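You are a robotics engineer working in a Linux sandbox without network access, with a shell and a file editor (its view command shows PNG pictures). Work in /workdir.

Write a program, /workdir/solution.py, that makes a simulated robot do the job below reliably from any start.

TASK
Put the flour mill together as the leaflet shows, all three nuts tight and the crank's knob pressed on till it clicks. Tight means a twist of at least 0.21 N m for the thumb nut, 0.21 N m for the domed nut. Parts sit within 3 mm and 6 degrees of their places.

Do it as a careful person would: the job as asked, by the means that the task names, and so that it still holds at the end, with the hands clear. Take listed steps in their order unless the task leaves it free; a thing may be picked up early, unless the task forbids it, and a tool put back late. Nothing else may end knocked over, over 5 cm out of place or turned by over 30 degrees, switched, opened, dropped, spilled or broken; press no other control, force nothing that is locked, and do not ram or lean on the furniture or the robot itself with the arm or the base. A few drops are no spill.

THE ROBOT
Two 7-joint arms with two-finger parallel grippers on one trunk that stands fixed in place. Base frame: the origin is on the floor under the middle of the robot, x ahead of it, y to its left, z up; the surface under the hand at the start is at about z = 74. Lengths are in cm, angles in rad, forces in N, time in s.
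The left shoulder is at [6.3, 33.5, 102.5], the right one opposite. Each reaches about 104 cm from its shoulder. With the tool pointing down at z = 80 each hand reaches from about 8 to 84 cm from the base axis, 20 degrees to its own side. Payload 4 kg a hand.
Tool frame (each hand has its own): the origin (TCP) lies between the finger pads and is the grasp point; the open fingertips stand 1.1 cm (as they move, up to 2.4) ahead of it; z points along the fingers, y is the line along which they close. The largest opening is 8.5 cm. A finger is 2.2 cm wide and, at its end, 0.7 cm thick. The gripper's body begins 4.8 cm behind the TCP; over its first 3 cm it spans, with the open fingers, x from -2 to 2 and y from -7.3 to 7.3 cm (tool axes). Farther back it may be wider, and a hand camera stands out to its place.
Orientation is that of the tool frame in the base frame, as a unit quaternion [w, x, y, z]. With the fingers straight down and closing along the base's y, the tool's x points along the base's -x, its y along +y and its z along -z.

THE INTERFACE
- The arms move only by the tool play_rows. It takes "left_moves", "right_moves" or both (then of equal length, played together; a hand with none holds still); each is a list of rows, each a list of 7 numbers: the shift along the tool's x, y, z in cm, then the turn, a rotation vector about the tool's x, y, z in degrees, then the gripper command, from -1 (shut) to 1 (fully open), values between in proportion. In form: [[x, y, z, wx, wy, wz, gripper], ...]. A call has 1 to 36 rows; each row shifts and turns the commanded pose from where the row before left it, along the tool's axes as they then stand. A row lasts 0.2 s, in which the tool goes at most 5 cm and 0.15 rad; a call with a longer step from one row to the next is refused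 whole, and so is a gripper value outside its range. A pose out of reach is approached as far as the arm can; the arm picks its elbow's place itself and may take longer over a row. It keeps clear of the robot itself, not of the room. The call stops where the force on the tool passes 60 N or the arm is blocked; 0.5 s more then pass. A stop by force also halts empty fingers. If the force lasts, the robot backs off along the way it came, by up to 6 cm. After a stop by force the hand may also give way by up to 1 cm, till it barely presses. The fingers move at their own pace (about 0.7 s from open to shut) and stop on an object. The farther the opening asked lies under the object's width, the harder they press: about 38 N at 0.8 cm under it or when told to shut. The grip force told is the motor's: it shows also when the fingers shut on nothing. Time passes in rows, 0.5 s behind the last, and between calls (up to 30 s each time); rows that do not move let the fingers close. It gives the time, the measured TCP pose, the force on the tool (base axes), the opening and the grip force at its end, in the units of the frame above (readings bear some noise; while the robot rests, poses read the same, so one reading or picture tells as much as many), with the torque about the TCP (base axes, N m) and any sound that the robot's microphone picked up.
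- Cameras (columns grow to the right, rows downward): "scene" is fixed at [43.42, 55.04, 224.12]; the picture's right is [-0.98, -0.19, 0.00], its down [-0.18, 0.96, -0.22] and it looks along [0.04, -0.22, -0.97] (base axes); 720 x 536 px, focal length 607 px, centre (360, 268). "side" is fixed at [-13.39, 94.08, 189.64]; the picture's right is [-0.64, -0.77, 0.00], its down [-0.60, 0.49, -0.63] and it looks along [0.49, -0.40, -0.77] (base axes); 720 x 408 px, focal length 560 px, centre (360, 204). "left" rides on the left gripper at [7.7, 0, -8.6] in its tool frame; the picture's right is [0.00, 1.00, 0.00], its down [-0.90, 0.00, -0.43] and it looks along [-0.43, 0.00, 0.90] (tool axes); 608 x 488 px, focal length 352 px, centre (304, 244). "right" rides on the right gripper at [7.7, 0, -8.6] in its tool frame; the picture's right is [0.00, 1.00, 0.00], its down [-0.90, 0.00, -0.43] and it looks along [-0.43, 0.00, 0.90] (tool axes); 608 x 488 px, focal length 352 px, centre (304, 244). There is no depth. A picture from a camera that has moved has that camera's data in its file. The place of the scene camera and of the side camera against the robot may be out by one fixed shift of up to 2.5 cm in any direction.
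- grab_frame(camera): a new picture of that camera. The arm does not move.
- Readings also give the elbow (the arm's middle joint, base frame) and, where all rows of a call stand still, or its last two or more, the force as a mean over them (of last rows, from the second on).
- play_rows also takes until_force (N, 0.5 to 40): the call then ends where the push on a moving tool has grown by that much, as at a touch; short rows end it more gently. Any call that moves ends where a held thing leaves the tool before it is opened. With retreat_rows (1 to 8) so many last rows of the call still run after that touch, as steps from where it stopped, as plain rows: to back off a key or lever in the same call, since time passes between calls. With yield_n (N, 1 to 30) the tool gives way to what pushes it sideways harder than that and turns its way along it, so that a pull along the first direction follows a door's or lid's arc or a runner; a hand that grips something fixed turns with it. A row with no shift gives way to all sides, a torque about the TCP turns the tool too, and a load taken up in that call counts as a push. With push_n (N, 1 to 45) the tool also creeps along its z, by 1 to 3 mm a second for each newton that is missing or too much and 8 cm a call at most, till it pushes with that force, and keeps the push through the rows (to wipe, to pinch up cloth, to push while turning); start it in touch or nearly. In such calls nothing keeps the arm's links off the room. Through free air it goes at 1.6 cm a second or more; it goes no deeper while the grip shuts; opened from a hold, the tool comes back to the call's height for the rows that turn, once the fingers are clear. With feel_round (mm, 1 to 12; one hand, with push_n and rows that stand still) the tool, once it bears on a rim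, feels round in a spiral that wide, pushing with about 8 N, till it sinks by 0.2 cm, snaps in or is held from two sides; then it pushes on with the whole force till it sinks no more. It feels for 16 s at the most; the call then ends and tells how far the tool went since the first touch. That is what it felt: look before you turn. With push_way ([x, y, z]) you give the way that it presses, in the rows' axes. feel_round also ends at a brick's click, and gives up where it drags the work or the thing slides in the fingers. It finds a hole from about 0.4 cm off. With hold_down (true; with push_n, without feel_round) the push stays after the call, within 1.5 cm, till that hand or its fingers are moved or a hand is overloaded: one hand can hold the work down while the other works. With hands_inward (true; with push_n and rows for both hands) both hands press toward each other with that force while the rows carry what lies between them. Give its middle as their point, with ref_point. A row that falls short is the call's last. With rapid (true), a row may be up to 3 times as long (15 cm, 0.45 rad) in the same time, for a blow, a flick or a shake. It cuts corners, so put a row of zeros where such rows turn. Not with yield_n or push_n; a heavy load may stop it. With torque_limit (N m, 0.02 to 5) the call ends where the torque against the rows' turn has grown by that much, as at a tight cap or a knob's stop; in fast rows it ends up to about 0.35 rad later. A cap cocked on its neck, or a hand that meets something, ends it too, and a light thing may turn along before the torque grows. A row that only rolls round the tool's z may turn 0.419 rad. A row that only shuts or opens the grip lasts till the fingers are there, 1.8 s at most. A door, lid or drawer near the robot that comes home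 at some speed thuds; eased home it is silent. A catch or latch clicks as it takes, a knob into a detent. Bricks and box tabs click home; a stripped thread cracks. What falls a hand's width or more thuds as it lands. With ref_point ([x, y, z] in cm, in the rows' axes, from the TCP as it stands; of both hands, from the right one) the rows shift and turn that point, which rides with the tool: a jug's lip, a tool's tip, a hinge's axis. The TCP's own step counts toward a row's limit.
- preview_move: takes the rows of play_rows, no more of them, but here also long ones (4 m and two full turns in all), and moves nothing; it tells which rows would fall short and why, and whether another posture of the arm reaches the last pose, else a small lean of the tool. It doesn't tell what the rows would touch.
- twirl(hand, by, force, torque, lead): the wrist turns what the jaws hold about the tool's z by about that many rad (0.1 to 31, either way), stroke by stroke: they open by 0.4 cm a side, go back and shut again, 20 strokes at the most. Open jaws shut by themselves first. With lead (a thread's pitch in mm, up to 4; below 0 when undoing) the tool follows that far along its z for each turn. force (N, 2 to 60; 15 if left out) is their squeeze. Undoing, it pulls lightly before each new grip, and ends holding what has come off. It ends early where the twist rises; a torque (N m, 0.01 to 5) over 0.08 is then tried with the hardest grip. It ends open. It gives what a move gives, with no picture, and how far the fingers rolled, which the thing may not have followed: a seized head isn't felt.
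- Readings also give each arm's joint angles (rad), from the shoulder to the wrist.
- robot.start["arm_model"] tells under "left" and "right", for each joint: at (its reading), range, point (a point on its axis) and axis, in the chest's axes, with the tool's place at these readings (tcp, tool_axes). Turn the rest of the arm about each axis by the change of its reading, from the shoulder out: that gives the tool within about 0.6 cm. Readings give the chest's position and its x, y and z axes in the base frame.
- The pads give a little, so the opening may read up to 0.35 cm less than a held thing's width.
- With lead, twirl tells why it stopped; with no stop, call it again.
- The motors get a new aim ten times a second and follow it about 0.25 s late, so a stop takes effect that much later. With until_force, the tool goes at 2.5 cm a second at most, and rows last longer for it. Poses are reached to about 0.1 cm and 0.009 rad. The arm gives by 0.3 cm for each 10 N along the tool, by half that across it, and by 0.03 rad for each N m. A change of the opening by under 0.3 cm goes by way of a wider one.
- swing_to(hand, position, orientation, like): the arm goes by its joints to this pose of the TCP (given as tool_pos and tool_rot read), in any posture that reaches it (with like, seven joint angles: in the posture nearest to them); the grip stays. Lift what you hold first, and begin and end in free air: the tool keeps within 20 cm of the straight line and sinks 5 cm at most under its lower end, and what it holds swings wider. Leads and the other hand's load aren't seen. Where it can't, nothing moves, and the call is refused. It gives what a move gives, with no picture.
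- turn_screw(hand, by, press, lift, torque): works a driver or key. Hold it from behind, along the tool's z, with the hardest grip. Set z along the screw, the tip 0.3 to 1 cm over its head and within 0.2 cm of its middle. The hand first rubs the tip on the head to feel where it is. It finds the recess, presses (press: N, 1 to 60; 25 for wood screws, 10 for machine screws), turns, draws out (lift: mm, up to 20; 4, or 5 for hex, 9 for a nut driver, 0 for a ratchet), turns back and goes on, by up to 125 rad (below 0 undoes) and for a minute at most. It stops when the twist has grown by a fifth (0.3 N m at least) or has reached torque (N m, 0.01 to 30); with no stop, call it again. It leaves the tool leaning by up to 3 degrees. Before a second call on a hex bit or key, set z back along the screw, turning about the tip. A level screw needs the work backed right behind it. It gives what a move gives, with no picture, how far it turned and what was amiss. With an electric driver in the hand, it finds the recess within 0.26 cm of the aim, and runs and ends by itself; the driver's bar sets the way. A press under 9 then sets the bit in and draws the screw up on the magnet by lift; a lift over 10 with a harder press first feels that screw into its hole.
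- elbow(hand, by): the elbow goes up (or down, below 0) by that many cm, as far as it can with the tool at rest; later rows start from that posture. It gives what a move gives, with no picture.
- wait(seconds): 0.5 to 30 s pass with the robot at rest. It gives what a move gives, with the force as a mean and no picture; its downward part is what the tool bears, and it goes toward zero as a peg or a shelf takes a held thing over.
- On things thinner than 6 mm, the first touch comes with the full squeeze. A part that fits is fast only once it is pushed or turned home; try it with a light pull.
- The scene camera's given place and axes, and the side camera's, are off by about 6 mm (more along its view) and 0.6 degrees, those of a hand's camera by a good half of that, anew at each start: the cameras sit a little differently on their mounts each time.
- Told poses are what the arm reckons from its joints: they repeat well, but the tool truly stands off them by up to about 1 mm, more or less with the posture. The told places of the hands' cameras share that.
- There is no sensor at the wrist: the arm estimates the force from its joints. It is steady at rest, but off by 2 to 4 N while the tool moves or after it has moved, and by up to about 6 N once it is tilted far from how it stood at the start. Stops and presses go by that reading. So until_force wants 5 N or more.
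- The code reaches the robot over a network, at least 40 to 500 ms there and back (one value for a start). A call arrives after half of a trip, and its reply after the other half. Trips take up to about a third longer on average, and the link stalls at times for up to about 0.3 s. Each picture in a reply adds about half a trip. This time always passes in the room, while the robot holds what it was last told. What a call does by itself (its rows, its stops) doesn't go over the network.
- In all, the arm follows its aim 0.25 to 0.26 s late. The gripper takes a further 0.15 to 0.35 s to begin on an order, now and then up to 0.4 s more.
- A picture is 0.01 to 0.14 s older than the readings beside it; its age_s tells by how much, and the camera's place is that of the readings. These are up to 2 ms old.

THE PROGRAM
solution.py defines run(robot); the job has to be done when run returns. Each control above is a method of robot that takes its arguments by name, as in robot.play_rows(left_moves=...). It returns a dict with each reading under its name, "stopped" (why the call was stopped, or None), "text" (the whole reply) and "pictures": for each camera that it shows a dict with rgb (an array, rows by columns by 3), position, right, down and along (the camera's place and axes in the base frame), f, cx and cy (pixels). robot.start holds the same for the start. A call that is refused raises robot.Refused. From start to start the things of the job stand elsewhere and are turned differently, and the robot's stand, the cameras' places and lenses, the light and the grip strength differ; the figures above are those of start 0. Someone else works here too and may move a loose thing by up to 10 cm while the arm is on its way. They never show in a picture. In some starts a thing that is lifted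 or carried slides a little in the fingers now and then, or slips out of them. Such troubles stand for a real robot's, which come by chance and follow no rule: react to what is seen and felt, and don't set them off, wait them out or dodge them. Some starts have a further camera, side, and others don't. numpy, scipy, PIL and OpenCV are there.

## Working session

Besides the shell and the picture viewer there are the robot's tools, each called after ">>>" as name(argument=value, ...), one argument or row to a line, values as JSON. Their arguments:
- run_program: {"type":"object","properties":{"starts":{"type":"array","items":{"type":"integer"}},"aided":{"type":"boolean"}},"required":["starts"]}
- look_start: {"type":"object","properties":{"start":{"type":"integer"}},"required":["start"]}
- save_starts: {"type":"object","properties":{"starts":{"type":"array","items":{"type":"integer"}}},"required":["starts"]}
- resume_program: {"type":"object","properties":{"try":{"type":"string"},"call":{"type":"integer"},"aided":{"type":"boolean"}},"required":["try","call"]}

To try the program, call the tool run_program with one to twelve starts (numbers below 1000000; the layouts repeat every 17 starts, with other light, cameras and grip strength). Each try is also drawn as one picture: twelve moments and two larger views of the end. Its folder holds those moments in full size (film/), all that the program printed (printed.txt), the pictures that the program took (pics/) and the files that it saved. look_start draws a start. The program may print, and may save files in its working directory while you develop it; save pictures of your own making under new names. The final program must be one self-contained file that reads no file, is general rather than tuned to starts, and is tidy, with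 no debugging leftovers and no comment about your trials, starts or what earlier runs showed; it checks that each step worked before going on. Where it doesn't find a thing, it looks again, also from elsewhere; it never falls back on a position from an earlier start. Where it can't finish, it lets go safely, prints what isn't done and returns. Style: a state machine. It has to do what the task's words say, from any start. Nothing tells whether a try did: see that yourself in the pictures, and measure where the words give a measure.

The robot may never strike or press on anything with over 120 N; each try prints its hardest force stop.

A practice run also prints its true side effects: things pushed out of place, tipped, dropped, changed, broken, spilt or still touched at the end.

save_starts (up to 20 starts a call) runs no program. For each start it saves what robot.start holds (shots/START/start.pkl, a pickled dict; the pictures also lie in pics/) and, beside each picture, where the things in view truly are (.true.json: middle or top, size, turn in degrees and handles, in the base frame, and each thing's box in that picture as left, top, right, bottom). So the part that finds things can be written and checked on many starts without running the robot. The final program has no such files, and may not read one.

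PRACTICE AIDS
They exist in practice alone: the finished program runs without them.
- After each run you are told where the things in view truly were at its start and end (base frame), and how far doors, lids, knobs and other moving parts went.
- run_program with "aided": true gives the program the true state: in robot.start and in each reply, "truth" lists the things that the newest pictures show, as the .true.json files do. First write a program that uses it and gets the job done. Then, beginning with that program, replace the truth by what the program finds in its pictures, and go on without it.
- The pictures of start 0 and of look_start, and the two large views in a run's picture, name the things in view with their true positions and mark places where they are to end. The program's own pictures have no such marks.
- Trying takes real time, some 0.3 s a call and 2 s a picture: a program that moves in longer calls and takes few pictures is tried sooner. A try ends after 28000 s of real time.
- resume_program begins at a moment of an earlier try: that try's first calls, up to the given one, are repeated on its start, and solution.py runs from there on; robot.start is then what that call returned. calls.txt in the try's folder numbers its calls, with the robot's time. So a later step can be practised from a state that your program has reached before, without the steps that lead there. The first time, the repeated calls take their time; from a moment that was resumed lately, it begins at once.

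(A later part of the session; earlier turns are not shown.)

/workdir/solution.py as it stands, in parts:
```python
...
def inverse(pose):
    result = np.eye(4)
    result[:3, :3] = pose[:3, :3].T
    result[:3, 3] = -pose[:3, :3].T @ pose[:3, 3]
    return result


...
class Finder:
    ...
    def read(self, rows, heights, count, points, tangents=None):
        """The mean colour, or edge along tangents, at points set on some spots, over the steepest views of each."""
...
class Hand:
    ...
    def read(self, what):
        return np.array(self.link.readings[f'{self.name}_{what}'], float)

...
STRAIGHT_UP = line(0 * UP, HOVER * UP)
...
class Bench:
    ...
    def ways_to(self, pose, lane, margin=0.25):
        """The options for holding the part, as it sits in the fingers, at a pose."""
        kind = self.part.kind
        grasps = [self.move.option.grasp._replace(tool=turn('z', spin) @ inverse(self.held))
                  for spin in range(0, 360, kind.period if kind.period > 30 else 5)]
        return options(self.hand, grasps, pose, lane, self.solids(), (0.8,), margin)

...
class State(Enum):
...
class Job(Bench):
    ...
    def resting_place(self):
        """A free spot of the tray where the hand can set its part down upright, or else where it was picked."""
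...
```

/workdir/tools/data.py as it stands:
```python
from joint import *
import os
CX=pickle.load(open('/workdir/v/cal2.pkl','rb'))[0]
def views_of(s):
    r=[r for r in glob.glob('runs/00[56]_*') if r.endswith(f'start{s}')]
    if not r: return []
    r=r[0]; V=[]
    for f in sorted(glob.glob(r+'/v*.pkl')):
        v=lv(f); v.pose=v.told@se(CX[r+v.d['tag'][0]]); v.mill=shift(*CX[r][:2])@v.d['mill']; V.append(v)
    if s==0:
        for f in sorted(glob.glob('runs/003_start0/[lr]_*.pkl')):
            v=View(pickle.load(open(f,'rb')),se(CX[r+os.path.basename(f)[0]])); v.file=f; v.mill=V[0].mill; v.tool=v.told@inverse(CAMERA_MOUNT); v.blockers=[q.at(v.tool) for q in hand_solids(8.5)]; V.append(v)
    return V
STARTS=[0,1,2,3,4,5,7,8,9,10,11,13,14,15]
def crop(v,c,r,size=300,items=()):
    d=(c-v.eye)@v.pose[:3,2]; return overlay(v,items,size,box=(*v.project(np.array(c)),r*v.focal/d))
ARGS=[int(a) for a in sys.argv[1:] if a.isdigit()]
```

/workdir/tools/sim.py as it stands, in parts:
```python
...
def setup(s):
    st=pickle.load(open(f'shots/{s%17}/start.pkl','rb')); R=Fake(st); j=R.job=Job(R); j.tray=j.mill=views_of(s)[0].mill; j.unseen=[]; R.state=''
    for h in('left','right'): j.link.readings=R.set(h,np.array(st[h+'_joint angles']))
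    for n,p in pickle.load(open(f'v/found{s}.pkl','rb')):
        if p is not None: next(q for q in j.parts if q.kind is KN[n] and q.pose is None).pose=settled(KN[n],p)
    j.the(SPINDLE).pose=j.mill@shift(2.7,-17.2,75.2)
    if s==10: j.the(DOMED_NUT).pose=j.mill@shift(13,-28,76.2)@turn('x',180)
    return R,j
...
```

```bash
cd /workdir && cat tools/sim.py | head -120
```

```text
"""kinematic dry run: python tools/sim.py STARTS"""
import off,types,time,traceback
from data import *
from find1 import KN
G=vars(off)
class Fake:
    Refused=KeyError
    def __init__(s,st):
        s.start=st; s.r={k:v for k,v in st.items() if k!='pictures'}; s.n=0; s.looks=0; s.notes=[]
    def hand(s,h): return getattr(s.job,h)
    def T(s,h): return s.hand(h).chain.links(np.array([s.r[h+'_joint angles']]))[2][0]
    def set(s,h,q):
        s.r=dict(s.r); s.r[h+'_joint angles']=list(q); T=s.T(h); s.r[h+'_tool_pos']=T[:3,3]; s.r[h+'_tool_rot']=quaternion(T); s.r['stopped']=None; s.r['text']=''
        c=s.hand(h).chain
        if min((q-c.low).min(),(c.high-q).min())<0: s.note('limit')
        return s.r
    def note(s,t):
        t=f'{t}:{s.job.part.kind.name[:5] if s.job.part else ""}:{s.state}'
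        if t not in s.notes: s.notes.append(t)
    def swing_to(s,hand,like,**k): s.n+=1; return s.set(hand,np.array(like))
    def play_rows(s,left_moves=None,right_moves=None,**k):
        s.n+=1; h='left' if left_moves else 'right'; H=s.hand(h); T=s.T(h); q=np.array(s.r[h+'_joint angles']); j=s.job; stop=None
        for row in left_moves or right_moves:
            T=T@shift(*row[:3])@twist(np.radians(row[3:6])); q=H.chain.polished(q,T); s.set(h,q)
            if distance(T,s.T(h))>.2: s.note('short')
            if s.state=='insert' and j.height<0.01 and 'until_force' in k: stop='touch'; break
        L=H.load; H.load=np.zeros((0,4)); op=H.opening; H.opening=0
        g=H.gaps(q[None],j.obstacles(H,j.part if H is j.hand else j.the(CRANK)))[0]; H.load=L; H.opening=op
        if g<-.12: s.note(f'hit{g:.1f}')
        w=(row[6]+1)/2*WIDEST
        if w<.01: w=j.move.option.grasp.width if (s.state=='pick' or j.held is not None) and H is j.hand else (.75 if H is j.helper else 0)
        s.r[h+'_gripper_width']=w; s.r['stopped']=stop; s.r['heard']='snap' if s.state=='press' else ''
        return s.r
    def twirl(s,hand,**k):
        s.r['stopped']='torque'; s.r['fingers rolled']=40; return s.r
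    def wait(s,**k): return s.r
    def grab_frame(s,camera):
        s.looks+=1; C=s.T(camera)@CAMERA_MOUNT
        return dict(pictures={camera:dict(s.start['pictures'][camera],position=C[:3,3],right=C[:3,0],down=C[:3,1],along=C[:3,2])})
G['fit']=lambda v,sh,p,*a,**k:(p,.9); G['sweep']=lambda v,sh,p,*a,**k:p; G['likeness']=lambda *a:.9; G['fit_held']=lambda v,k,p,*a:(p,.9)
Bench.is_other_way_up=lambda *a:False
def setup(s):
    st=pickle.load(open(f'shots/{s%17}/start.pkl','rb')); R=Fake(st); j=R.job=Job(R); j.tray=j.mill=views_of(s)[0].mill; j.unseen=[]; R.state=''
    for h in('left','right'): j.link.readings=R.set(h,np.array(st[h+'_joint angles']))
    for n,p in pickle.load(open(f'v/found{s}.pkl','rb')):
        if p is not None: next(q for q in j.parts if q.kind is KN[n] and q.pose is None).pose=settled(KN[n],p)
    j.the(SPINDLE).pose=j.mill@shift(2.7,-17.2,75.2)
    if s==10: j.the(DOMED_NUT).pose=j.mill@shift(13,-28,76.2)@turn('x',180)
    return R,j
def go(R,j,tag):
    t0=time.time(); state=State.CHOOSE; o=''
    while state is not State.END:
        R.state=state.name.lower()
        try: state=getattr(j,R.state)()
        except Setback as e: o+=f' !!{R.state} {j.part.kind.name}: {e}'; break
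        if state is State.PICK: m=j.move; o+=f" {j.part.kind.name[:3]}{'' if j.part is j.loose[0] else '*'}:{m.hand.name[0]}{m.option.grasp.family[3]}"
    print(tag,f'{time.time()-t0:.0f}s calls {R.n} looks {R.looks}',o if '-v' in sys.argv or '!!' in o else '',*R.notes,flush=True)
if __name__=='__main__':
    for s in ARGS: go(*setup(s),s)
```

```bash
cd /workdir && export OMP_NUM_THREADS=1 OPENBLAS_NUM_THREADS=1 && cat > tools/rp.py <<'EOF'
from sim import *
R,j=setup(10)
state=State.CHOOSE
while state is not State.END:
    R.state=state.name.lower()
    prev=state
    state=getattr(j,R.state)()
    if prev is State.PICK:
        t=time.time(); p=j.resting_place()
        print(j.part.kind.name,state.name,(inverse(j.tray)@p)[:3,3].round(1),p[2,2].round(2),bool(j.ways_to(p,STRAIGHT_UP)),f'{time.time()-t:.1f}s',flush=True)
EOF
time python tools/rp.py 2>&1 | tail -24; cat src/*.py > solution.py; python -m pyflakes solution.py 2>&1 | head; python -c "import ast;ast.parse(open('solution.py').read())"; grep -n -i "open(\|pickle\|truth\|debug\|start [0-9]\|trial" solution.py
```

```text
drawer CARRY [ 0.  20.  75.2] 1.0 True 0.1s
bearing CARRY [-15.   -6.   75.2] 1.0 True 0.1s
spindle CARRY [ 0.  20.  75.2] 1.0 True 0.0s
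lower millstone SET_DOWN [-15.   -6.   75.2] 1.0 True 0.1s
lower millstone CARRY [-15.   -6.   75.2] 1.0 True 0.1s
feed worm CARRY [-12.9  41.3  75.2] 1.0 True 0.2s
upper millstone CARRY [-15.   -6.   75.2] 1.0 True 0.2s
stone case SET_DOWN [ 0.  20.  75.2] 1.0 True 0.1s
stone case CARRY [-15.   -6.   75.2] 1.0 True 0.2s
hopper CARRY [-15.   20.   75.2] 1.0 True 0.1s
pillar CARRY [-15.   18.   75.2] 1.0 True 0.1s
pillar CARRY [-15.   18.   75.2] 1.0 True 0.1s
bridge bar CARRY [-15.   22.   75.2] 1.0 True 0.1s
bush CARRY [-15.   -6.   75.2] 1.0 True 0.1s
thumb nut CARRY [-15.    0.   75.2] 1.0 True 0.1s
thumb nut SET_DOWN [  8.3 -22.7  75.3] -0.0 True 0.1s
thumb nut SET_DOWN [-15.    0.   75.2] 1.0 True 0.1s
thumb nut CARRY [-15.    0.   75.2] 1.0 True 0.2s
crank CARRY [-19.7  18.   75.2] 1.0 True 0.1s
domed nut SET_DOWN [ 13.  -28.   76.4] -1.0 True 0.2s
domed nut SET_DOWN [-15.    0.   75.2] 1.0 True 0.1s
domed nut CARRY [-15.    0.   75.2] 1.0 True 0.1s
knob CARRY [-15.    0.   75.2] 1.0 True 0.2s
The mill is put together.
python3.13: No module named pyflakes
802:    trials = [fit(views, shape, pose @ turn('z', yaw), spreads, solids, (4, 3, 2), pivot)
804:    return trials[np.argmax([support - 0.025 * bool(rank) for rank, (_, support) in enumerate(trials)])]
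852:    trials = [tried(pose, 0.07, 0.6, 0),
855:    trials += [tried(swept(pose @ shift(z=-drop), (0.21, 0, 0.51, 0, 2, 0), (0.1, 1)), 0.2, 1, doubt + 0.02)
857:    trials += [tried(swept(nudged(pose, pivot, [0, 0, 0, 0, tilt, 0]), (1.3, 0, 1.3, 0, 6, flutes / 1.5), (0.1, step)),
860:        trials += [tried(guess, 0.15, 2, 0.01, 2)
864:        trials.append((support + 0.04, pose, support))
865:    return max(trials, key=lambda trial: trial[0])[1:]
real	1m7.075s
user	1m6.648s
sys	0m0.363s
```

>>> run_program(
  starts=[2986,3089,3192,3295,3398,3501,3604,3707,3810,3913],
  aided=false,
)

```text
start 2986: the program ran to its end; ended at 1915 s after 679 calls; force stops 0; side effects: none; picture: runs/023_start2986/film.png
truly, at the start (base frame, cm): flour drawer middle [65.6, 36.1, 75.7], turned -3.0 degrees; flour drawer middle [53.6, 58.9, 76.9], turned -90.0 degrees; bronze bearing middle [38.8, -9.9, 76.4], turned -112.0 degrees; spindle middle [56.0, 15.3, 84.8], turned -90.0 degrees; lower millstone middle [50.9, 78.9, 74.9], turned 132.0 degrees; feed worm middle [34.8, 60.8, 76.7], turned -5.0 degrees; upper millstone middle [47.5, 69.0, 76.0], turned -90.0 degrees; stone case middle [38.9, 78.2, 77.5], turned -162.0 degrees; hopper middle [39.5, 50.5, 78.7], turned -90.0 degrees; black pillar middle [56.0, 8.0, 81.1], turned -90.0 degrees; black pillar middle [56.0, 1.2, 81.1], turned -90.0 degrees; bridge bar middle [36.7, 4.5, 76.5], turned -90.0 degrees; white bush middle [54.8, -9.0, 76.7], turned 54.0 degrees; crank middle [43.2, 10.6, 77.8], turned -90.0 degrees; thumb nut middle [65.4, -8.4, 74.7], turned 137.0 degrees; thumb nut middle [57.9, -14.9, 74.7], turned 115.0 degrees
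truly, at the end (base frame, cm): flour drawer middle [50.8, 27.6, 77.9], turned -91.0 degrees; flour drawer middle [50.9, 37.1, 77.9], turned -91.0 degrees; bronze bearing middle [53.2, 32.3, 81.8], turned -87.0 degrees; spindle middle [53.2, 32.2, 90.4], turned -90.0 degrees; lower millstone middle [53.2, 32.3, 84.3], turned 90.0 degrees; feed worm middle [53.2, 32.3, 86.7], turned 90.0 degrees; upper millstone middle [53.2, 32.3, 86.0], turned 166.0 degrees; stone case middle [53.2, 32.3, 84.9], turned 52.0 degrees; hopper middle [53.1, 32.2, 90.5], turned -74.0 degrees; black pillar middle [53.3, 39.7, 88.1], turned -61.0 degrees; black pillar middle [53.1, 24.7, 88.1], turned -66.0 degrees; bridge bar middle [53.2, 32.2, 94.5], turned -91.0 degrees; white bush middle [53.2, 32.2, 95.7], turned 48.0 degrees; crank middle [53.3, 27.4, 99.1], turned -90.0 degrees; thumb nut middle [53.1, 24.8, 95.8], turned 70.0 degrees; thumb nut middle [53.3, 39.8, 95.8], turned 139.0 degrees
pick, bridge bar: the left hand stopped short
The bridge bar has left the fingers.
The mill is put together.

start 3089: the program ran to its end; ended at 1748 s after 562 calls; force stops 0; side effects: none; picture: runs/023_start3089/film.png
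truly, at the start (base frame, cm): flour drawer middle [58.6, 49.7, 76.9], turned -90.0 degrees; flour drawer middle [58.6, 58.9, 76.9], turned -90.0 degrees; bronze bearing middle [55.3, -4.0, 76.4], turned 79.0 degrees; spindle middle [61.0, 15.3, 84.8], turned -90.0 degrees; lower millstone middle [61.0, 69.0, 76.1], turned -90.0 degrees; feed worm middle [39.8, 74.0, 76.7], turned -62.0 degrees; upper millstone middle [52.5, 69.0, 76.0], turned -90.0 degrees; stone case middle [52.2, 78.7, 77.4], turned -26.0 degrees; hopper middle [44.5, 50.5, 78.7], turned -90.0 degrees; black pillar middle [61.0, 8.0, 81.1], turned -90.0 degrees; black pillar middle [61.0, 1.2, 81.1], turned -90.0 degrees; bridge bar middle [41.7, 4.5, 76.5], turned -90.0 degrees; white bush middle [52.1, 17.9, 76.7], turned 53.0 degrees; crank middle [64.9, 19.5, 77.0], turned 3.0 degrees; thumb nut middle [43.4, 18.6, 75.9], turned 143.0 degrees; thumb nut middle [45.9, -9.4, 75.9], turned -171.0 degrees
truly, at the end (base frame, cm): flour drawer middle [55.9, 37.1, 77.9], turned -90.0 degrees; flour drawer middle [55.9, 27.8, 77.9], turned -90.0 degrees; bronze bearing middle [58.3, 32.5, 81.8], turned 98.0 degrees; spindle middle [58.3, 32.5, 90.4], turned -90.0 degrees; lower millstone middle [58.3, 32.6, 84.3], turned -89.0 degrees; feed worm middle [58.3, 32.5, 86.7], turned -179.0 degrees; upper millstone middle [58.3, 32.6, 86.0], turned -114.0 degrees; stone case middle [58.3, 32.5, 84.9], turned -105.0 degrees; hopper middle [58.3, 32.5, 90.5], turned -103.0 degrees; black pillar middle [58.3, 25.0, 88.1], turned -81.0 degrees; black pillar middle [58.3, 40.0, 88.1], turned -80.0 degrees; bridge bar middle [58.3, 32.5, 94.5], turned -90.0 degrees; white bush middle [58.3, 32.4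, 95.7], turned 43.0 degrees; crank middle [58.4, 27.7, 99.1], turned -90.0 degrees; thumb nut middle [58.3, 25.0, 95.8], turned 91.0 degrees; thumb nut middle [58.3, 40.0, 95.8], turned -178.0 degrees
The mill is put together.

start 3192: the program ran to its end; ended at 3511 s after 1234 calls; force stops 0; side effects: mill crown on the floor; picture: runs/023_start3192/film.png
truly, at the start (base frame, cm): flour drawer middle [53.6, 44.7, 76.9], turned -90.0 degrees; flour drawer middle [53.6, 53.9, 76.9], turned -90.0 degrees; bronze bearing middle [54.4, -20.1, 75.2], turned -11.0 degrees; spindle middle [56.0, 10.3, 84.8], turned -90.0 degrees; lower millstone middle [38.1, 69.4, 76.1], turned -75.0 degrees; feed worm middle [33.1, 54.0, 76.7], turned 46.0 degrees; upper millstone middle [45.6, 73.0, 75.5], turned 107.0 degrees; stone case middle [39.5, 56.5, 77.9], turned -90.0 degrees; hopper middle [39.5, 45.5, 78.7], turned -90.0 degrees; black pillar middle [56.0, 3.0, 81.1], turned -90.0 degrees; black pillar middle [56.0, -3.8, 81.1], turned -90.0 degrees; bridge bar middle [36.7, -0.5, 76.5], turned -90.0 degrees; white bush middle [44.3, 5.3, 76.7], turned -67.0 degrees; crank middle [64.0, 8.3, 75.1], turned 89.0 degrees; thumb nut middle [39.2, 13.4, 75.9], turned 38.0 degrees; thumb nut middle [65.1, 21.0, 74.7], turned -104.0 degrees
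truly, at the end (base frame, cm): flour drawer middle [50.8, 32.0, 77.9], turned -89.0 degrees; flour drawer middle [50.9, 22.6, 77.9], turned -90.0 degrees; bronze bearing middle [53.2, 27.4, 81.8], turned -75.0 degrees; spindle middle [53.3, 27.4, 90.4], turned -92.0 degrees; lower millstone middle [53.2, 27.3, 84.3], turned -2.0 degrees; feed worm middle [53.2, 27.3, 86.7], turned 88.0 degrees; upper millstone middle [53.2, 27.3, 86.0], turned 78.0 degrees; stone case middle [53.2, 27.3, 84.9], turned 138.0 degrees; hopper middle [53.2, 27.4, 90.5], turned -94.0 degrees; black pillar middle [53.3, 19.8, 88.1], turned -46.0 degrees; black pillar middle [53.2, 34.8, 88.1], turned -53.0 degrees; bridge bar middle [53.2, 27.3, 94.5], turned -90.0 degrees; white bush middle [53.3, 27.3, 95.7], turned 22.0 degrees; crank middle [53.2, 22.6, 98.8], turned -92.0 degrees; thumb nut middle [53.3, 19.8, 95.8], turned -3.0 degrees; thumb nut middle [53.1, 34.8, 95.8], turned -108.0 degrees
carry, bearing: the left arm stopped short
The bearing has left the fingers.
insert, stone case: it does not go on
pick, crank: the left hand stopped short
The crank has left the fingers.
pick, crank: it is no longer between the fingers
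The crank has left the fingers.
carry, crank: the left arm stopped short
The crank has left the fingers.
set_down, domed nut: the left arm stopped short
The domed nut has left the fingers.
insert, domed nut: it does not go on
insert, domed nut: it does not go on
carry, domed nut: it does not sit in the fingers as it should
carry, domed nut: it does not sit in the fingers as it should
tighten, domed nut: it does not get tight
The domed nut has left the fingers.
approach, domed nut: it is no longer where it was
approach, domed nut: it is no longer where it was
pick, domed nut: the fingers missed it
approach, domed nut: it is no longer where it was
Not done: domed nut, knob

start 3295: the program ran to its end; ended at 1815 s after 618 calls; force stops 0; side effects: none; picture: runs/023_start3295/film.png
truly, at the start (base frame, cm): flour drawer middle [53.6, 39.7, 76.9], turned -90.0 degrees; flour drawer middle [41.6, 68.6, 76.5], turned -96.0 degrees; bronze bearing middle [64.5, 14.6, 75.2], turned 163.0 degrees; spindle middle [56.0, 5.3, 84.8], turned -90.0 degrees; lower millstone middle [56.5, 67.4, 75.8], turned 113.0 degrees; feed worm middle [33.8, 59.8, 76.7], turned 94.0 degrees; upper millstone middle [47.5, 59.0, 76.0], turned -90.0 degrees; stone case middle [39.5, 51.5, 77.9], turned -90.0 degrees; hopper middle [39.5, 40.5, 78.7], turned -90.0 degrees; black pillar middle [56.0, -2.0, 81.1], turned -90.0 degrees; black pillar middle [56.0, -8.8, 81.1], turned -90.0 degrees; bridge bar middle [36.7, -5.5, 76.5], turned -90.0 degrees; white bush middle [63.7, -2.8, 75.5], turned 60.0 degrees; crank middle [43.2, 0.6, 77.8], turned -90.0 degrees; thumb nut middle [50.4, -6.5, 75.9], turned -1.0 degrees; thumb nut middle [51.1, -11.2, 75.9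], turned 65.0 degrees
truly, at the end (base frame, cm): flour drawer middle [50.9, 27.2, 77.9], turned -90.0 degrees; flour drawer middle [51.0, 17.8, 77.9], turned -90.0 degrees; spindle middle [53.3, 22.5, 90.4], turned -89.0 degrees; lower millstone middle [53.3, 22.6, 84.3], turned 89.0 degrees; feed worm middle [53.3, 22.5, 86.7], turned 180.0 degrees; upper millstone middle [53.3, 22.5, 86.0], turned -13.0 degrees; stone case middle [53.3, 22.5, 84.9], turned 14.0 degrees; hopper middle [53.4, 22.5, 90.5], turned -105.0 degrees; black pillar middle [53.3, 15.0, 88.1], turned -98.0 degrees; black pillar middle [53.3, 30.0, 88.1], turned -38.0 degrees; bridge bar middle [53.3, 22.5, 94.5], turned -90.0 degrees; white bush middle [53.3, 22.4, 95.7], turned 51.0 degrees; crank middle [53.4, 17.7, 99.1], turned -89.0 degrees; thumb nut middle [53.3, 15.0, 95.8], turned 15.0 degrees; thumb nut middle [53.3, 30.0, 95.8], turned 115.0 degrees; domed nut middle [53.3, 22.3, 99.8], turned -121.0 degrees
The mill is put together.

start 3398: the program ran to its end; ended at 2447 s after 854 calls; force stops 0; side effects: none; picture: runs/023_start3398/film.png
truly, at the start (base frame, cm): flour drawer middle [58.6, 39.7, 76.9], turned -90.0 degrees; flour drawer middle [58.6, 48.9, 76.9], turned -90.0 degrees; bronze bearing middle [68.9, -14.1, 75.2], turned 165.0 degrees; spindle middle [61.0, 5.3, 84.8], turned -90.0 degrees; lower millstone middle [54.9, 67.5, 75.8], turned 131.0 degrees; feed worm middle [38.6, 47.6, 76.7], turned 93.0 degrees; upper millstone middle [52.5, 59.0, 76.0], turned -90.0 degrees; stone case middle [43.4, 67.7, 77.7], turned 169.0 degrees; hopper middle [44.5, 40.5, 78.7], turned -90.0 degrees; black pillar middle [61.0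, -2.0, 81.1], turned -90.0 degrees; black pillar middle [61.0, -8.8, 81.1], turned -90.0 degrees; bridge bar middle [41.7, -5.5, 76.5], turned -90.0 degrees; white bush middle [70.9, 4.8, 75.3], turned 91.0 degrees; crank middle [48.2, 0.6, 77.8], turned -90.0 degrees; thumb nut middle [54.2, -9.3, 75.9], turned -93.0 degrees; thumb nut middle [69.8, -4.1, 74.7], turned 21.0 degrees
truly, at the end (base frame, cm): flour drawer middle [55.9, 27.3, 77.9], turned -90.0 degrees; flour drawer middle [55.9, 17.9, 77.9], turned -90.0 degrees; spindle middle [58.3, 22.5, 90.4], turned -90.0 degrees; lower millstone middle [58.3, 22.5, 84.3], turned -1.0 degrees; feed worm middle [58.3, 22.5, 86.7], turned -179.0 degrees; upper millstone middle [58.2, 22.4, 86.0], turned -1.0 degrees; stone case middle [58.3, 22.5, 84.9], turned -177.0 degrees; hopper middle [58.2, 22.5, 90.5], turned -99.0 degrees; black pillar middle [58.3, 15.0, 88.1], turned -115.0 degrees; black pillar middle [58.3, 30.1, 88.1], turned -46.0 degrees; bridge bar middle [58.3, 22.5, 94.5], turned -90.0 degrees; white bush middle [58.3, 22.4, 95.7], turned 145.0 degrees; crank middle [58.3, 17.7, 99.1], turned -90.0 degrees; thumb nut middle [58.3, 30.0, 95.8], turned -67.0 degrees; thumb nut middle [58.3, 15.0, 95.8], turned -77.0 degrees; domed nut middle [58.3, 22.3, 99.8], turned 148.0 degrees
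carry, upper millstone: the left arm stopped short
The upper millstone has left the fingers.
pick, upper millstone: the left hand stopped short
The upper millstone has left the fingers.
carry, domed nut: the left arm stopped short
The domed nut has left the fingers.
approach, domed nut: it is no longer where it was
The mill is put together.

start 3501: the program ran to its end; ended at 2056 s after 753 calls; force stops 0; side effects: none; picture: runs/023_start3501/film.png
truly, at the start (base frame, cm): flour drawer middle [69.3, 31.5, 75.7], turned 179.0 degrees; flour drawer middle [58.6, 53.9, 76.9], turned -90.0 degrees; bronze bearing middle [64.9, -12.3, 76.4], turned 8.0 degrees; spindle middle [61.0, 10.3, 84.8], turned -90.0 degrees; lower millstone middle [46.4, 69.3, 76.1], turned 71.0 degrees; feed worm middle [38.9, 60.8, 76.7], turned 162.0 degrees; upper millstone middle [55.0, 73.6, 75.4], turned -134.0 degrees; stone case middle [44.5, 56.5, 77.9], turned -90.0 degrees; hopper middle [44.5, 45.5, 78.7], turned -90.0 degrees; black pillar middle [61.0, 3.0, 81.1], turned -90.0 degrees; black pillar middle [61.0, -3.8, 81.1], turned -90.0 degrees; bridge bar middle [41.7, -0.5, 76.5], turned -90.0 degrees; white bush middle [53.0, -3.3, 76.7], turned 19.0 degrees; crank middle [48.2, 5.6, 77.8], turned -90.0 degrees; thumb nut middle [70.9, -4.0, 74.7], turned 167.0 degrees; thumb nut middle [42.1, 12.5, 75.9], turned 128.0 degrees
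truly, at the end (base frame, cm): flour drawer middle [56.0, 22.8, 77.9], turned -90.0 degrees; flour drawer middle [56.0, 32.3, 77.9], turned -90.0 degrees; bronze bearing middle [58.3, 27.6, 81.8], turned 81.0 degrees; spindle middle [58.3, 27.5, 90.4], turned -90.0 degrees; lower millstone middle [58.4, 27.6, 84.3], turned 89.0 degrees; feed worm middle [58.3, 27.6, 86.7], turned -90.0 degrees; upper millstone middle [58.3, 27.7, 86.0], turned 124.0 degrees; stone case middle [58.3, 27.6, 84.9], turned -76.0 degrees; hopper middle [58.3, 27.6, 90.5], turned -117.0 degrees; black pillar middle [58.3, 20.1, 88.1], turned -52.0 degrees; black pillar middle [58.4, 35.1, 88.1], turned -43.0 degrees; bridge bar middle [58.4, 27.6, 94.5], turned -90.0 degrees; white bush middle [58.3, 27.5, 95.7], turned 86.0 degrees; crank middle [58.4, 22.8, 99.1], turned -90.0 degrees; thumb nut middle [58.3, 20.0, 95.8], turned -76.0 degrees; thumb nut middle [58.3, 35.0, 95.8], turned -173.0 degrees
pick, thumb nut: the left hand stopped short
The thumb nut has left the fingers.
approach, thumb nut: it lies the other way up
The mill is put together.

start 3604: the program ran to its end; ended at 2252 s after 833 calls; force stops 0; side effects: none; picture: runs/023_start3604/film.png
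truly, at the start (base frame, cm): flour drawer middle [58.6, 39.7, 76.9], turned -90.0 degrees; flour drawer middle [58.6, 48.9, 76.9], turned -90.0 degrees; bronze bearing middle [45.0, 13.2, 76.4], turned 59.0 degrees; spindle middle [61.0, 5.3, 84.8], turned -90.0 degrees; lower millstone middle [51.3, 67.0, 75.9], turned 48.0 degrees; feed worm middle [44.7, 68.9, 75.5], turned 130.0 degrees; upper millstone middle [62.1, 65.2, 76.0], turned 32.0 degrees; stone case middle [44.5, 51.5, 77.9], turned -90.0 degrees; hopper middle [44.5, 40.5, 78.7], turned -90.0 degrees; black pillar middle [61.0, -2.0, 81.1], turned -90.0 degrees; black pillar middle [61.0, -8.8, 81.1], turned -90.0 degrees; bridge bar middle [41.7, -5.5, 76.5], turned -90.0 degrees; white bush middle [63.7, -19.0, 76.7], turned -157.0 degrees; crank middle [48.2, 0.6, 77.8], turned -90.0 degrees; thumb nut middle [50.9, -25.2, 74.7], turned 114.0 degrees; thumb nut middle [38.4, 16.1, 75.9], turned 0.0 degrees
truly, at the end (base frame, cm): flour drawer middle [56.0, 17.8, 77.9], turned -90.0 degrees; flour drawer middle [56.0, 27.2, 77.9], turned -90.0 degrees; bronze bearing middle [58.3, 22.5, 81.8], turned 58.0 degrees; spindle middle [58.3, 22.4, 90.4], turned -89.0 degrees; lower millstone middle [58.4, 22.5, 84.3], turned 1.0 degrees; feed worm middle [58.4, 22.5, 86.7], turned 91.0 degrees; upper millstone middle [58.3, 22.5, 86.0], turned -13.0 degrees; stone case middle [58.4, 22.5, 84.9], turned 16.0 degrees; hopper middle [58.5, 22.5, 90.5], turned -49.0 degrees; black pillar middle [58.4, 29.9, 88.1], turned -41.0 degrees; black pillar middle [58.4, 14.9, 88.1], turned -95.0 degrees; bridge bar middle [58.4, 22.4, 94.5], turned -90.0 degrees; white bush middle [58.4, 22.4, 95.7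], turned -159.0 degrees; crank middle [58.5, 17.6, 99.1], turned -89.0 degrees; thumb nut middle [58.3, 15.0, 95.8], turned 60.0 degrees; thumb nut middle [58.4, 30.0, 95.8], turned 53.0 degrees
carry, bearing: the left arm stopped short
The bearing has left the fingers.
carry, stone case: the left arm stopped short
The stone case has left the fingers.
carry, hopper: the left arm stopped short
The hopper has left the fingers.
pick, domed nut: the left hand stopped short
The domed nut has left the fingers.
The mill is put together.

start 3707: the program ran to its end; ended at 2226 s after 813 calls; force stops 0; side effects: none; picture: runs/023_start3707/film.png
truly, at the start (base frame, cm): flour drawer middle [53.6, 49.7, 76.9], turned -90.0 degrees; flour drawer middle [53.6, 58.9, 76.9], turned -90.0 degrees; bronze bearing middle [55.7, -15.7, 75.2], turned 177.0 degrees; spindle middle [56.0, 15.3, 84.8], turned -90.0 degrees; lower millstone middle [54.4, 77.6, 75.7], turned 62.0 degrees; feed worm middle [47.0, 77.9, 75.5], turned 125.0 degrees; upper millstone middle [47.5, 69.0, 76.0], turned -90.0 degrees; stone case middle [37.5, 74.1, 77.9], turned -14.0 degrees; hopper middle [39.5, 50.5, 78.7], turned -90.0 degrees; black pillar middle [56.0, 8.0, 81.1], turned -90.0 degrees; black pillar middle [56.0, 1.2, 81.1], turned -90.0 degrees; bridge bar middle [36.7, 4.5, 76.5], turned -90.0 degrees; white bush middle [51.4, -10.2, 76.7], turned -52.0 degrees; crank middle [62.4, 36.8, 75.8], turned 89.0 degrees; thumb nut middle [46.0, 18.9, 75.9], turned -161.0 degrees; thumb nut middle [60.2, -2.5, 75.9], turned 75.0 degrees
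truly, at the end (base frame, cm): flour drawer middle [51.0, 37.1, 77.9], turned -90.0 degrees; flour drawer middle [51.0, 27.7, 77.9], turned -90.0 degrees; spindle middle [53.3, 32.4, 90.4], turned -92.0 degrees; lower millstone middle [53.3, 32.4, 84.3], turned -2.0 degrees; feed worm middle [53.3, 32.4, 86.7], turned -2.0 degrees; upper millstone middle [53.2, 32.4, 86.0], turned 153.0 degrees; stone case middle [53.3, 32.5, 84.9], turned -95.0 degrees; hopper middle [53.4, 32.5, 90.5], turned -85.0 degrees; black pillar middle [53.3, 39.9, 88.1], turned -48.0 degrees; black pillar middle [53.3, 24.9, 88.1], turned -53.0 degrees; bridge bar middle [53.4, 32.4, 94.5], turned -90.0 degrees; white bush middle [53.3, 32.4, 95.7], turned -23.0 degrees; crank middle [53.3, 27.7, 99.2], turned -90.0 degrees; thumb nut middle [53.3, 39.9, 95.8], turned 172.0 degrees; thumb nut middle [53.3, 24.9, 95.8], turned 117.0 degrees; domed nut middle [53.3, 32.3, 99.8], turned 156.0 degrees
carry, feed worm: the left arm stopped short
The feed worm has left the fingers.
pick, feed worm: the left hand stopped short
set_down, feed worm: the hand has no room to put it there
pick, feed worm: it does not sit in the fingers as it should
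insert, stone case: it does not go on
set_down, crank: the left arm stopped short
The crank has left the fingers.
carry, domed nut: the left arm stopped short
The domed nut has left the fingers.
The mill is put together.

start 3810: the program ran to its end; ended at 1922 s after 660 calls; force stops 0; side effects: none; picture: runs/023_start3810/film.png
truly, at the start (base frame, cm): flour drawer middle [48.6, 49.7, 76.9], turned -90.0 degrees; flour drawer middle [48.6, 58.9, 76.9], turned -90.0 degrees; bronze bearing middle [33.1, -8.8, 76.4], turned -64.0 degrees; spindle middle [51.0, 15.3, 84.8], turned -90.0 degrees; lower millstone middle [50.7, 78.2, 75.6], turned 146.0 degrees; feed worm middle [29.7, 43.2, 76.7], turned 156.0 degrees; upper millstone middle [28.9, 74.5, 76.0], turned 108.0 degrees; stone case middle [37.9, 75.9, 77.9], turned 153.0 degrees; hopper middle [34.5, 50.5, 78.7], turned -90.0 degrees; black pillar middle [51.0, 8.0, 81.1], turned -90.0 degrees; black pillar middle [51.0, 1.2, 81.1], turned -90.0 degrees; bridge bar middle [31.7, 4.5, 76.5], turned -90.0 degrees; white bush middle [60.8, -7.0, 75.3], turned 95.0 degrees; crank middle [28.6, 24.3, 77.0], turned -95.0 degrees; thumb nut middle [38.0, 11.4, 75.9], turned -147.0 degrees; thumb nut middle [57.5, 18.9, 74.7], turned 170.0 degrees
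truly, at the end (base frame, cm): flour drawer middle [45.9, 27.8, 77.9], turned -90.0 degrees; flour drawer middle [45.9, 37.2, 77.9], turned -90.0 degrees; bronze bearing middle [48.2, 32.6, 81.8], turned -23.0 degrees; spindle middle [48.3, 32.4, 90.4], turned -90.0 degrees; lower millstone middle [48.2, 32.5, 84.3], turned 180.0 degrees; feed worm middle [48.2, 32.5, 86.7], turned 90.0 degrees; upper millstone middle [48.2, 32.5, 86.0], turned 179.0 degrees; stone case middle [48.2, 32.5, 84.9], turned 33.0 degrees; hopper middle [48.3, 32.5, 90.5], turned -108.0 degrees; black pillar middle [48.3, 40.0, 88.1], turned -64.0 degrees; black pillar middle [48.3, 25.0, 88.1], turned -47.0 degrees; bridge bar middle [48.3, 32.4, 94.5], turned -90.0 degrees; white bush middle [48.3, 32.4, 95.7], turned -35.0 degrees; crank middle [48.3, 27.6, 99.1], turned -90.0 degrees; thumb nut middle [48.3, 25.0, 95.8], turned 175.0 degrees; thumb nut middle [48.3, 40.0, 95.8], turned 129.0 degrees
The mill is put together.

start 3913: the program ran to its end; ended at 2047 s after 646 calls; force stops 0; side effects: none; picture: runs/023_start3913/film.png
truly, at the start (base frame, cm): flour drawer middle [53.6, 44.7, 76.9], turned -90.0 degrees; flour drawer middle [53.6, 53.9, 76.9], turned -90.0 degrees; bronze bearing middle [61.7, -9.8, 75.2], turned 98.0 degrees; spindle middle [56.0, 10.3, 84.8], turned -90.0 degrees; lower millstone middle [55.6, 68.3, 76.1], turned -113.0 degrees; feed worm middle [33.7, 33.2, 76.7], turned -147.0 degrees; upper millstone middle [45.0, 74.1, 74.8], turned 159.0 degrees; stone case middle [39.5, 56.5, 77.9], turned -90.0 degrees; hopper middle [39.5, 45.5, 78.7], turned -90.0 degrees; black pillar middle [56.0, 3.0, 81.1],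 turned -90.0 degrees; black pillar middle [56.0, -3.8, 81.1], turned -90.0 degrees; bridge bar middle [36.7, -0.5, 76.5], turned -90.0 degrees; white bush middle [51.4, 7.8, 76.7], turned 2.0 degrees; crank middle [63.0, 9.6, 76.4], turned -75.0 degrees; thumb nut middle [42.9, -12.5, 75.9], turned -114.0 degrees; thumb nut middle [32.4, 25.0, 75.9], turned 125.0 degrees
truly, at the end (base frame, cm): flour drawer middle [51.0, 32.2, 77.9], turned -90.0 degrees; flour drawer middle [50.9, 22.8, 77.9], turned -90.0 degrees; bronze bearing middle [53.3, 27.6, 81.8], turned 142.0 degrees; spindle middle [53.3, 27.5, 90.4], turned -91.0 degrees; lower millstone middle [53.4, 27.5, 84.3], turned -91.0 degrees; feed worm middle [53.3, 27.5, 86.7], turned 179.0 degrees; upper millstone middle [53.4, 27.5, 86.0], turned 104.0 degrees; stone case middle [53.3, 27.4, 84.9], turned 85.0 degrees; hopper middle [53.4, 27.5, 90.5], turned -64.0 degrees; black pillar middle [53.3, 20.0, 88.1], turned -75.0 degrees; black pillar middle [53.3, 35.0, 88.1], turned -13.0 degrees; bridge bar middle [53.3, 27.5, 94.5], turned -91.0 degrees; white bush middle [53.3, 27.4, 95.7], turned 49.0 degrees; crank middle [53.3, 22.7, 99.1], turned -91.0 degrees; thumb nut middle [53.3, 35.0, 95.8], turned -81.0 degrees; thumb nut middle [53.3, 20.0, 95.8], turned 91.0 degrees
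The mill is put together.
```

```bash
cd /workdir && cp solution.py old/solution_023.py && cp -r src old/src_023 && ls runs/023_start2986 runs/023_start2986/film && ls runs/023_start2986/pics | tail -6 && cat tools/mont.py && cat tools/ends.py
```

```text
runs/023_start2986:
calls.txt
film
film.png
pics
printed.txt
solution.py

runs/023_start2986/film:
00_0s.png
01_39s.png
02_92s.png
03_167s.png
04_275s.png
05_392s.png
06_606s.png
07_834s.png
08_1030s.png
09_1294s.png
10_1647s.png
11_1915s.png
727_left.json
727_left.png
732_left.json
732_left.png
738_left.json
738_left.png
import sys
from PIL import Image, ImageDraw
def mont(files,out='v/a.png',cols=3,scale=1.0,crop=None):
    ims=[Image.open(f).convert('RGB') for f in files]
    if crop: ims=[i.crop(crop) for i in ims]
    ims=[i.resize((int(i.width*scale),int(i.height*scale)),Image.LANCZOS) for i in ims]
    w=max(i.width for i in ims);h=max(i.height for i in ims)
    W=Image.new('RGB',(w*cols,h*((len(ims)+cols-1)//cols)))
    for k,(i,f) in enumerate(zip(ims,files)):
        ImageDraw.Draw(i).text((2,2),'/'.join(f.split('/')[-3:])[-40:-4],fill=(0,255,255)); W.paste(i,(w*(k%cols),h*(k//cols)))
    W.save(out)
if __name__=='__main__':
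    crop=None; a=sys.argv[3:]
    if ',' in a[0]: crop=tuple(map(int,a[0].split(','))); a=a[1:]
    mont(a,cols=int(sys.argv[1]),scale=float(sys.argv[2]),crop=crop)
from off import *
ims=[]
for r in sorted(glob.glob(f'runs/{int(sys.argv[1]):03d}_start*')):
    v=lv(sorted(glob.glob(r+'/v*.pkl'))[-1]); ims.append(label(overlay(v,[],320,box=(*v.project(moved(v.d['mill'],[0,-4,99])),230)),r[9:]))
show(ims,5)
```

View /workdir/runs/023_start3192/film.png

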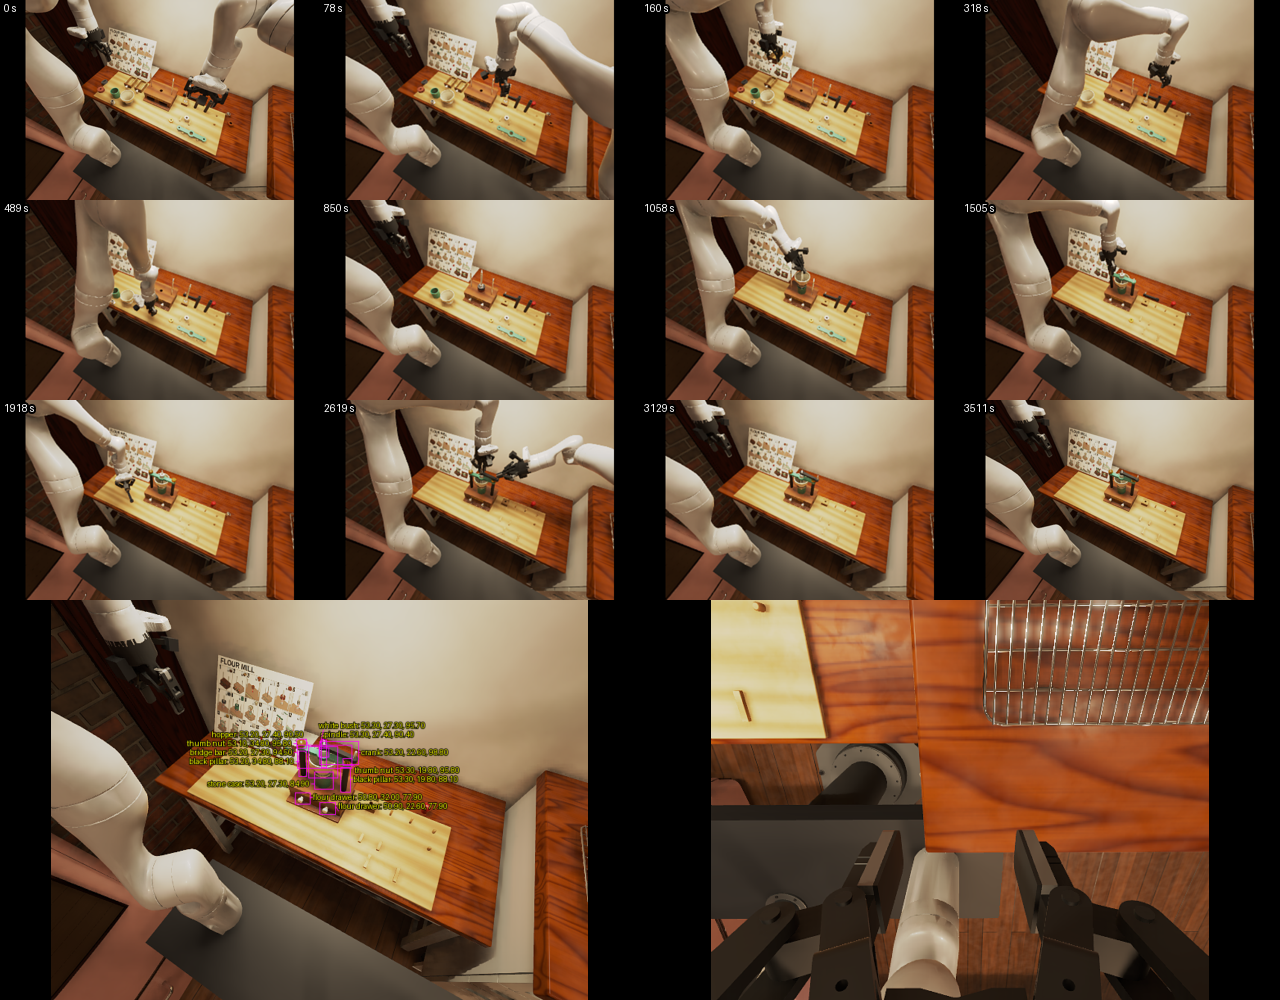

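```bash
cd /workdir && F=""; for s in 2986 3089 3295 3398 3501 3604 3707 3810 3913; do F="$F runs/023_start$s/pics/$(ls runs/023_start$s/pics | grep png | sort -n | tail -1)"; done; echo $F; python tools/mont.py 3 0.8 $F
```

```text
runs/023_start2986/pics/738_left.png runs/023_start3089/pics/619_left.png runs/023_start3295/pics/676_right.png runs/023_start3398/pics/918_left.png runs/023_start3501/pics/814_left.png runs/023_start3604/pics/895_left.png runs/023_start3707/pics/875_left.png runs/023_start3810/pics/720_left.png runs/023_start3913/pics/706_left.png
```

View /workdir/v/a.png

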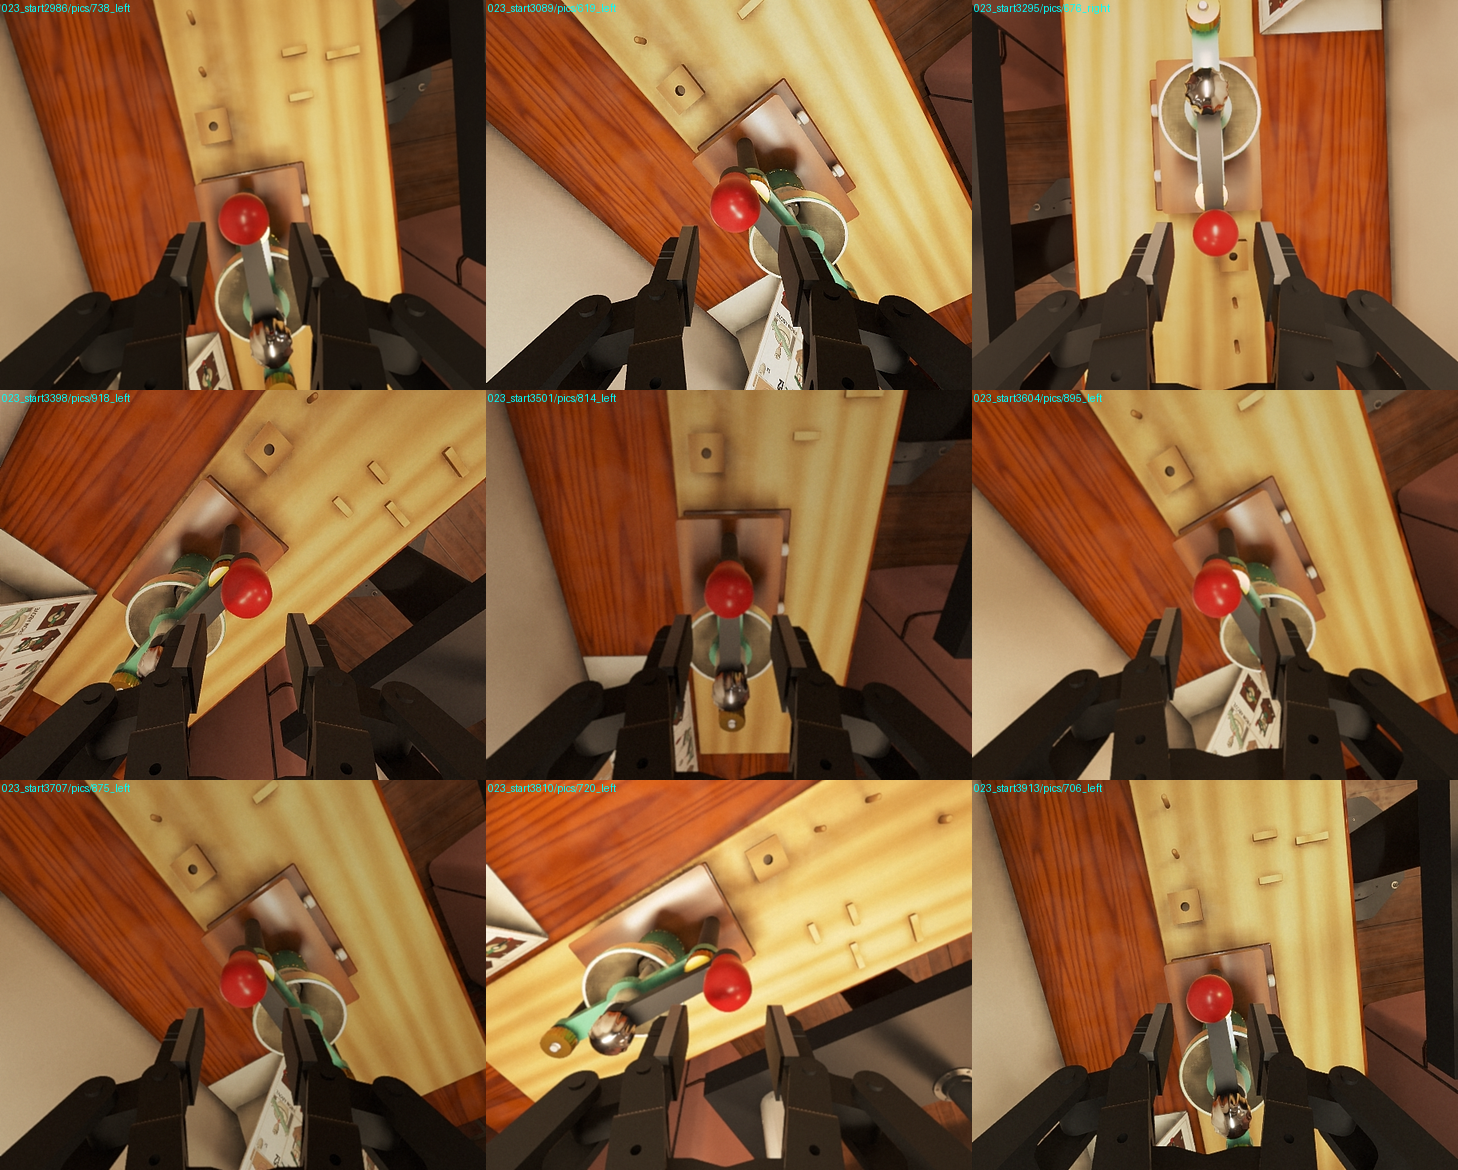

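```bash
cd /workdir && head -c 600 runs/023_start3192/calls.txt; echo; grep -n "twirl" runs/023_start3192/calls.txt | cut -c1-260; ls runs/023_start3192/pics | grep png | sort -n | tr '\n' ' ' | sed 's/.png//g; s/_left/l/g; s/_right/r/g'
```

```text
1 3.6 s swing_to
2 7.3 s swing_to
3 11.1 s swing_to
4 11.3 s grab_frame
5 14.3 s swing_to
6 14.5 s grab_frame
7 22.2 s swing_to
8 22.5 s grab_frame
9 26.9 s swing_to
10 28.6 s swing_to
11 28.9 s grab_frame
12 30.4 s swing_to
13 34.1 s swing_to
14 35.4 s swing_to
15 35.6 s grab_frame
16 38.6 s swing_to
17 40.0 s swing_to
18 40.2 s grab_frame
19 43.0 s swing_to
20 43.2 s grab_frame
21 45.6 s swing_to
22 45.9 s grab_frame
23 48.4 s swing_to
24 48.6 s grab_frame
25 50.2 s swing_to
26 50.5 s grab_frame
27 54.1 s swing_to
28 57.8 s swing_to
29 61.4 s swing_to
30 61.6 s grab_frame
31 65.0 s swing_to

579:579 1362.8 s twirl
580:580 1423.2 s twirl
581:581 1482.5 s twirl
583:583 1505.3 s twirl
606:606 1609.0 s twirl
607:607 1669.7 s twirl
608:608 1729.5 s twirl
610:610 1743.5 s twirl
957:957 2559.5 s twirl
959:959 2618.6 s twirl
960:960 2677.4 s twirl
961:961 2735.4 s twirl
963:963 2794.1 s twirl
964:964 2852.9 s twirl
965:965 2911.9 s twirl
967:967 2971.4 s twirl
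000l 000r 000_scene 000_side 005l 008l 011l 015l 020l 024l 026l 029l 031l 033l 039r 042r 046r 049r 053r 056r 059r 062r 065r 067r 075l 082l 091l 099l 110l 116l 123l 132l 139l 149l 156l 163l 170l 173l 175l 177l 186r 193r 218r 279l 285l 290l 297l 304l 308l 313l 317l 321l 327l 330l 336l 339l 345l 352l 357l 367l 371l 377l 383l 389l 398l 401l 409l 415l 420l 435r 441r 445r 453r 456r 464l 470l 474l 485l 495l 506l 514l 521l 528l 538l 540l 542l 543l 546l 552l 554l 563l 567l 570l 576l 579l 588l 591l 594l 600l 602l 611l 614l 617l 623l 626l 632l 635l 640l 646l 649l 655l 658l 662l 668l 671l 678l 688l 692l 698l 701l 707l 717l 721l 727l 747l 759l 761l 763l 765l 768l 777l 779l 781l 783l 786l 792l 797l 799l 801l 803l 805l 807l 811l 814l 816l 818l 820l 822l 824l 829r 831r 833r 836r 838r 840r 842r 844r 847r 849r 854l 860l 866l 868l 870l 872l 875l 881l 884l 892l 897l 900l 905l 911l 917l 919l 921l 923l 927l 933l 936l 943l 950l 956l 962l 966l 973l 979l 982l 989l 995l 1002l 1008l 1011l 1014l 1021l 1023l 1029l 1032l 1034l 1041l 1047l 1053l 1058l 1064r 1092l 1094l 1096l 1098l 1102l 1106l 1108l 1113l 1116l 1118l 1120l 1122l 1124l 1126l 1129l 1132l 1134l 1136l 1138l 1140l 1142l 1148r 1150r 1152r 1155r 1157r 1161r 1163r 1165r 1167r 1169r 1173l 1177l 1179l 1181l 1183l 1185l 1187l 1190l 1193l 1195l 1197l 1199l 1201l 1203l 1207r 1209r 1211r 1215r 1217r 1221r 1223r 1225r 1227r 1229r 1234l 1244l 1246l 1248l 1250l 1252l 1254l 1257l 1260l 1262l 1264l 1266l 1268l 1270l 1274r 1276r 1278r 1281r 1283r 1287r 1289r 1291r 1293r 1295r 1304r 
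```

```bash
cd /workdir && P=runs/023_start3192/pics; python tools/mont.py 5 1.0 150,190,460,488 $(for n in 897 900 905 911 927 933 936 943 950 956 962 966 973 979 982 989 995 1002 1008 1011; do echo $P/${n}_left.png; done)
```

```text
(no output)
```

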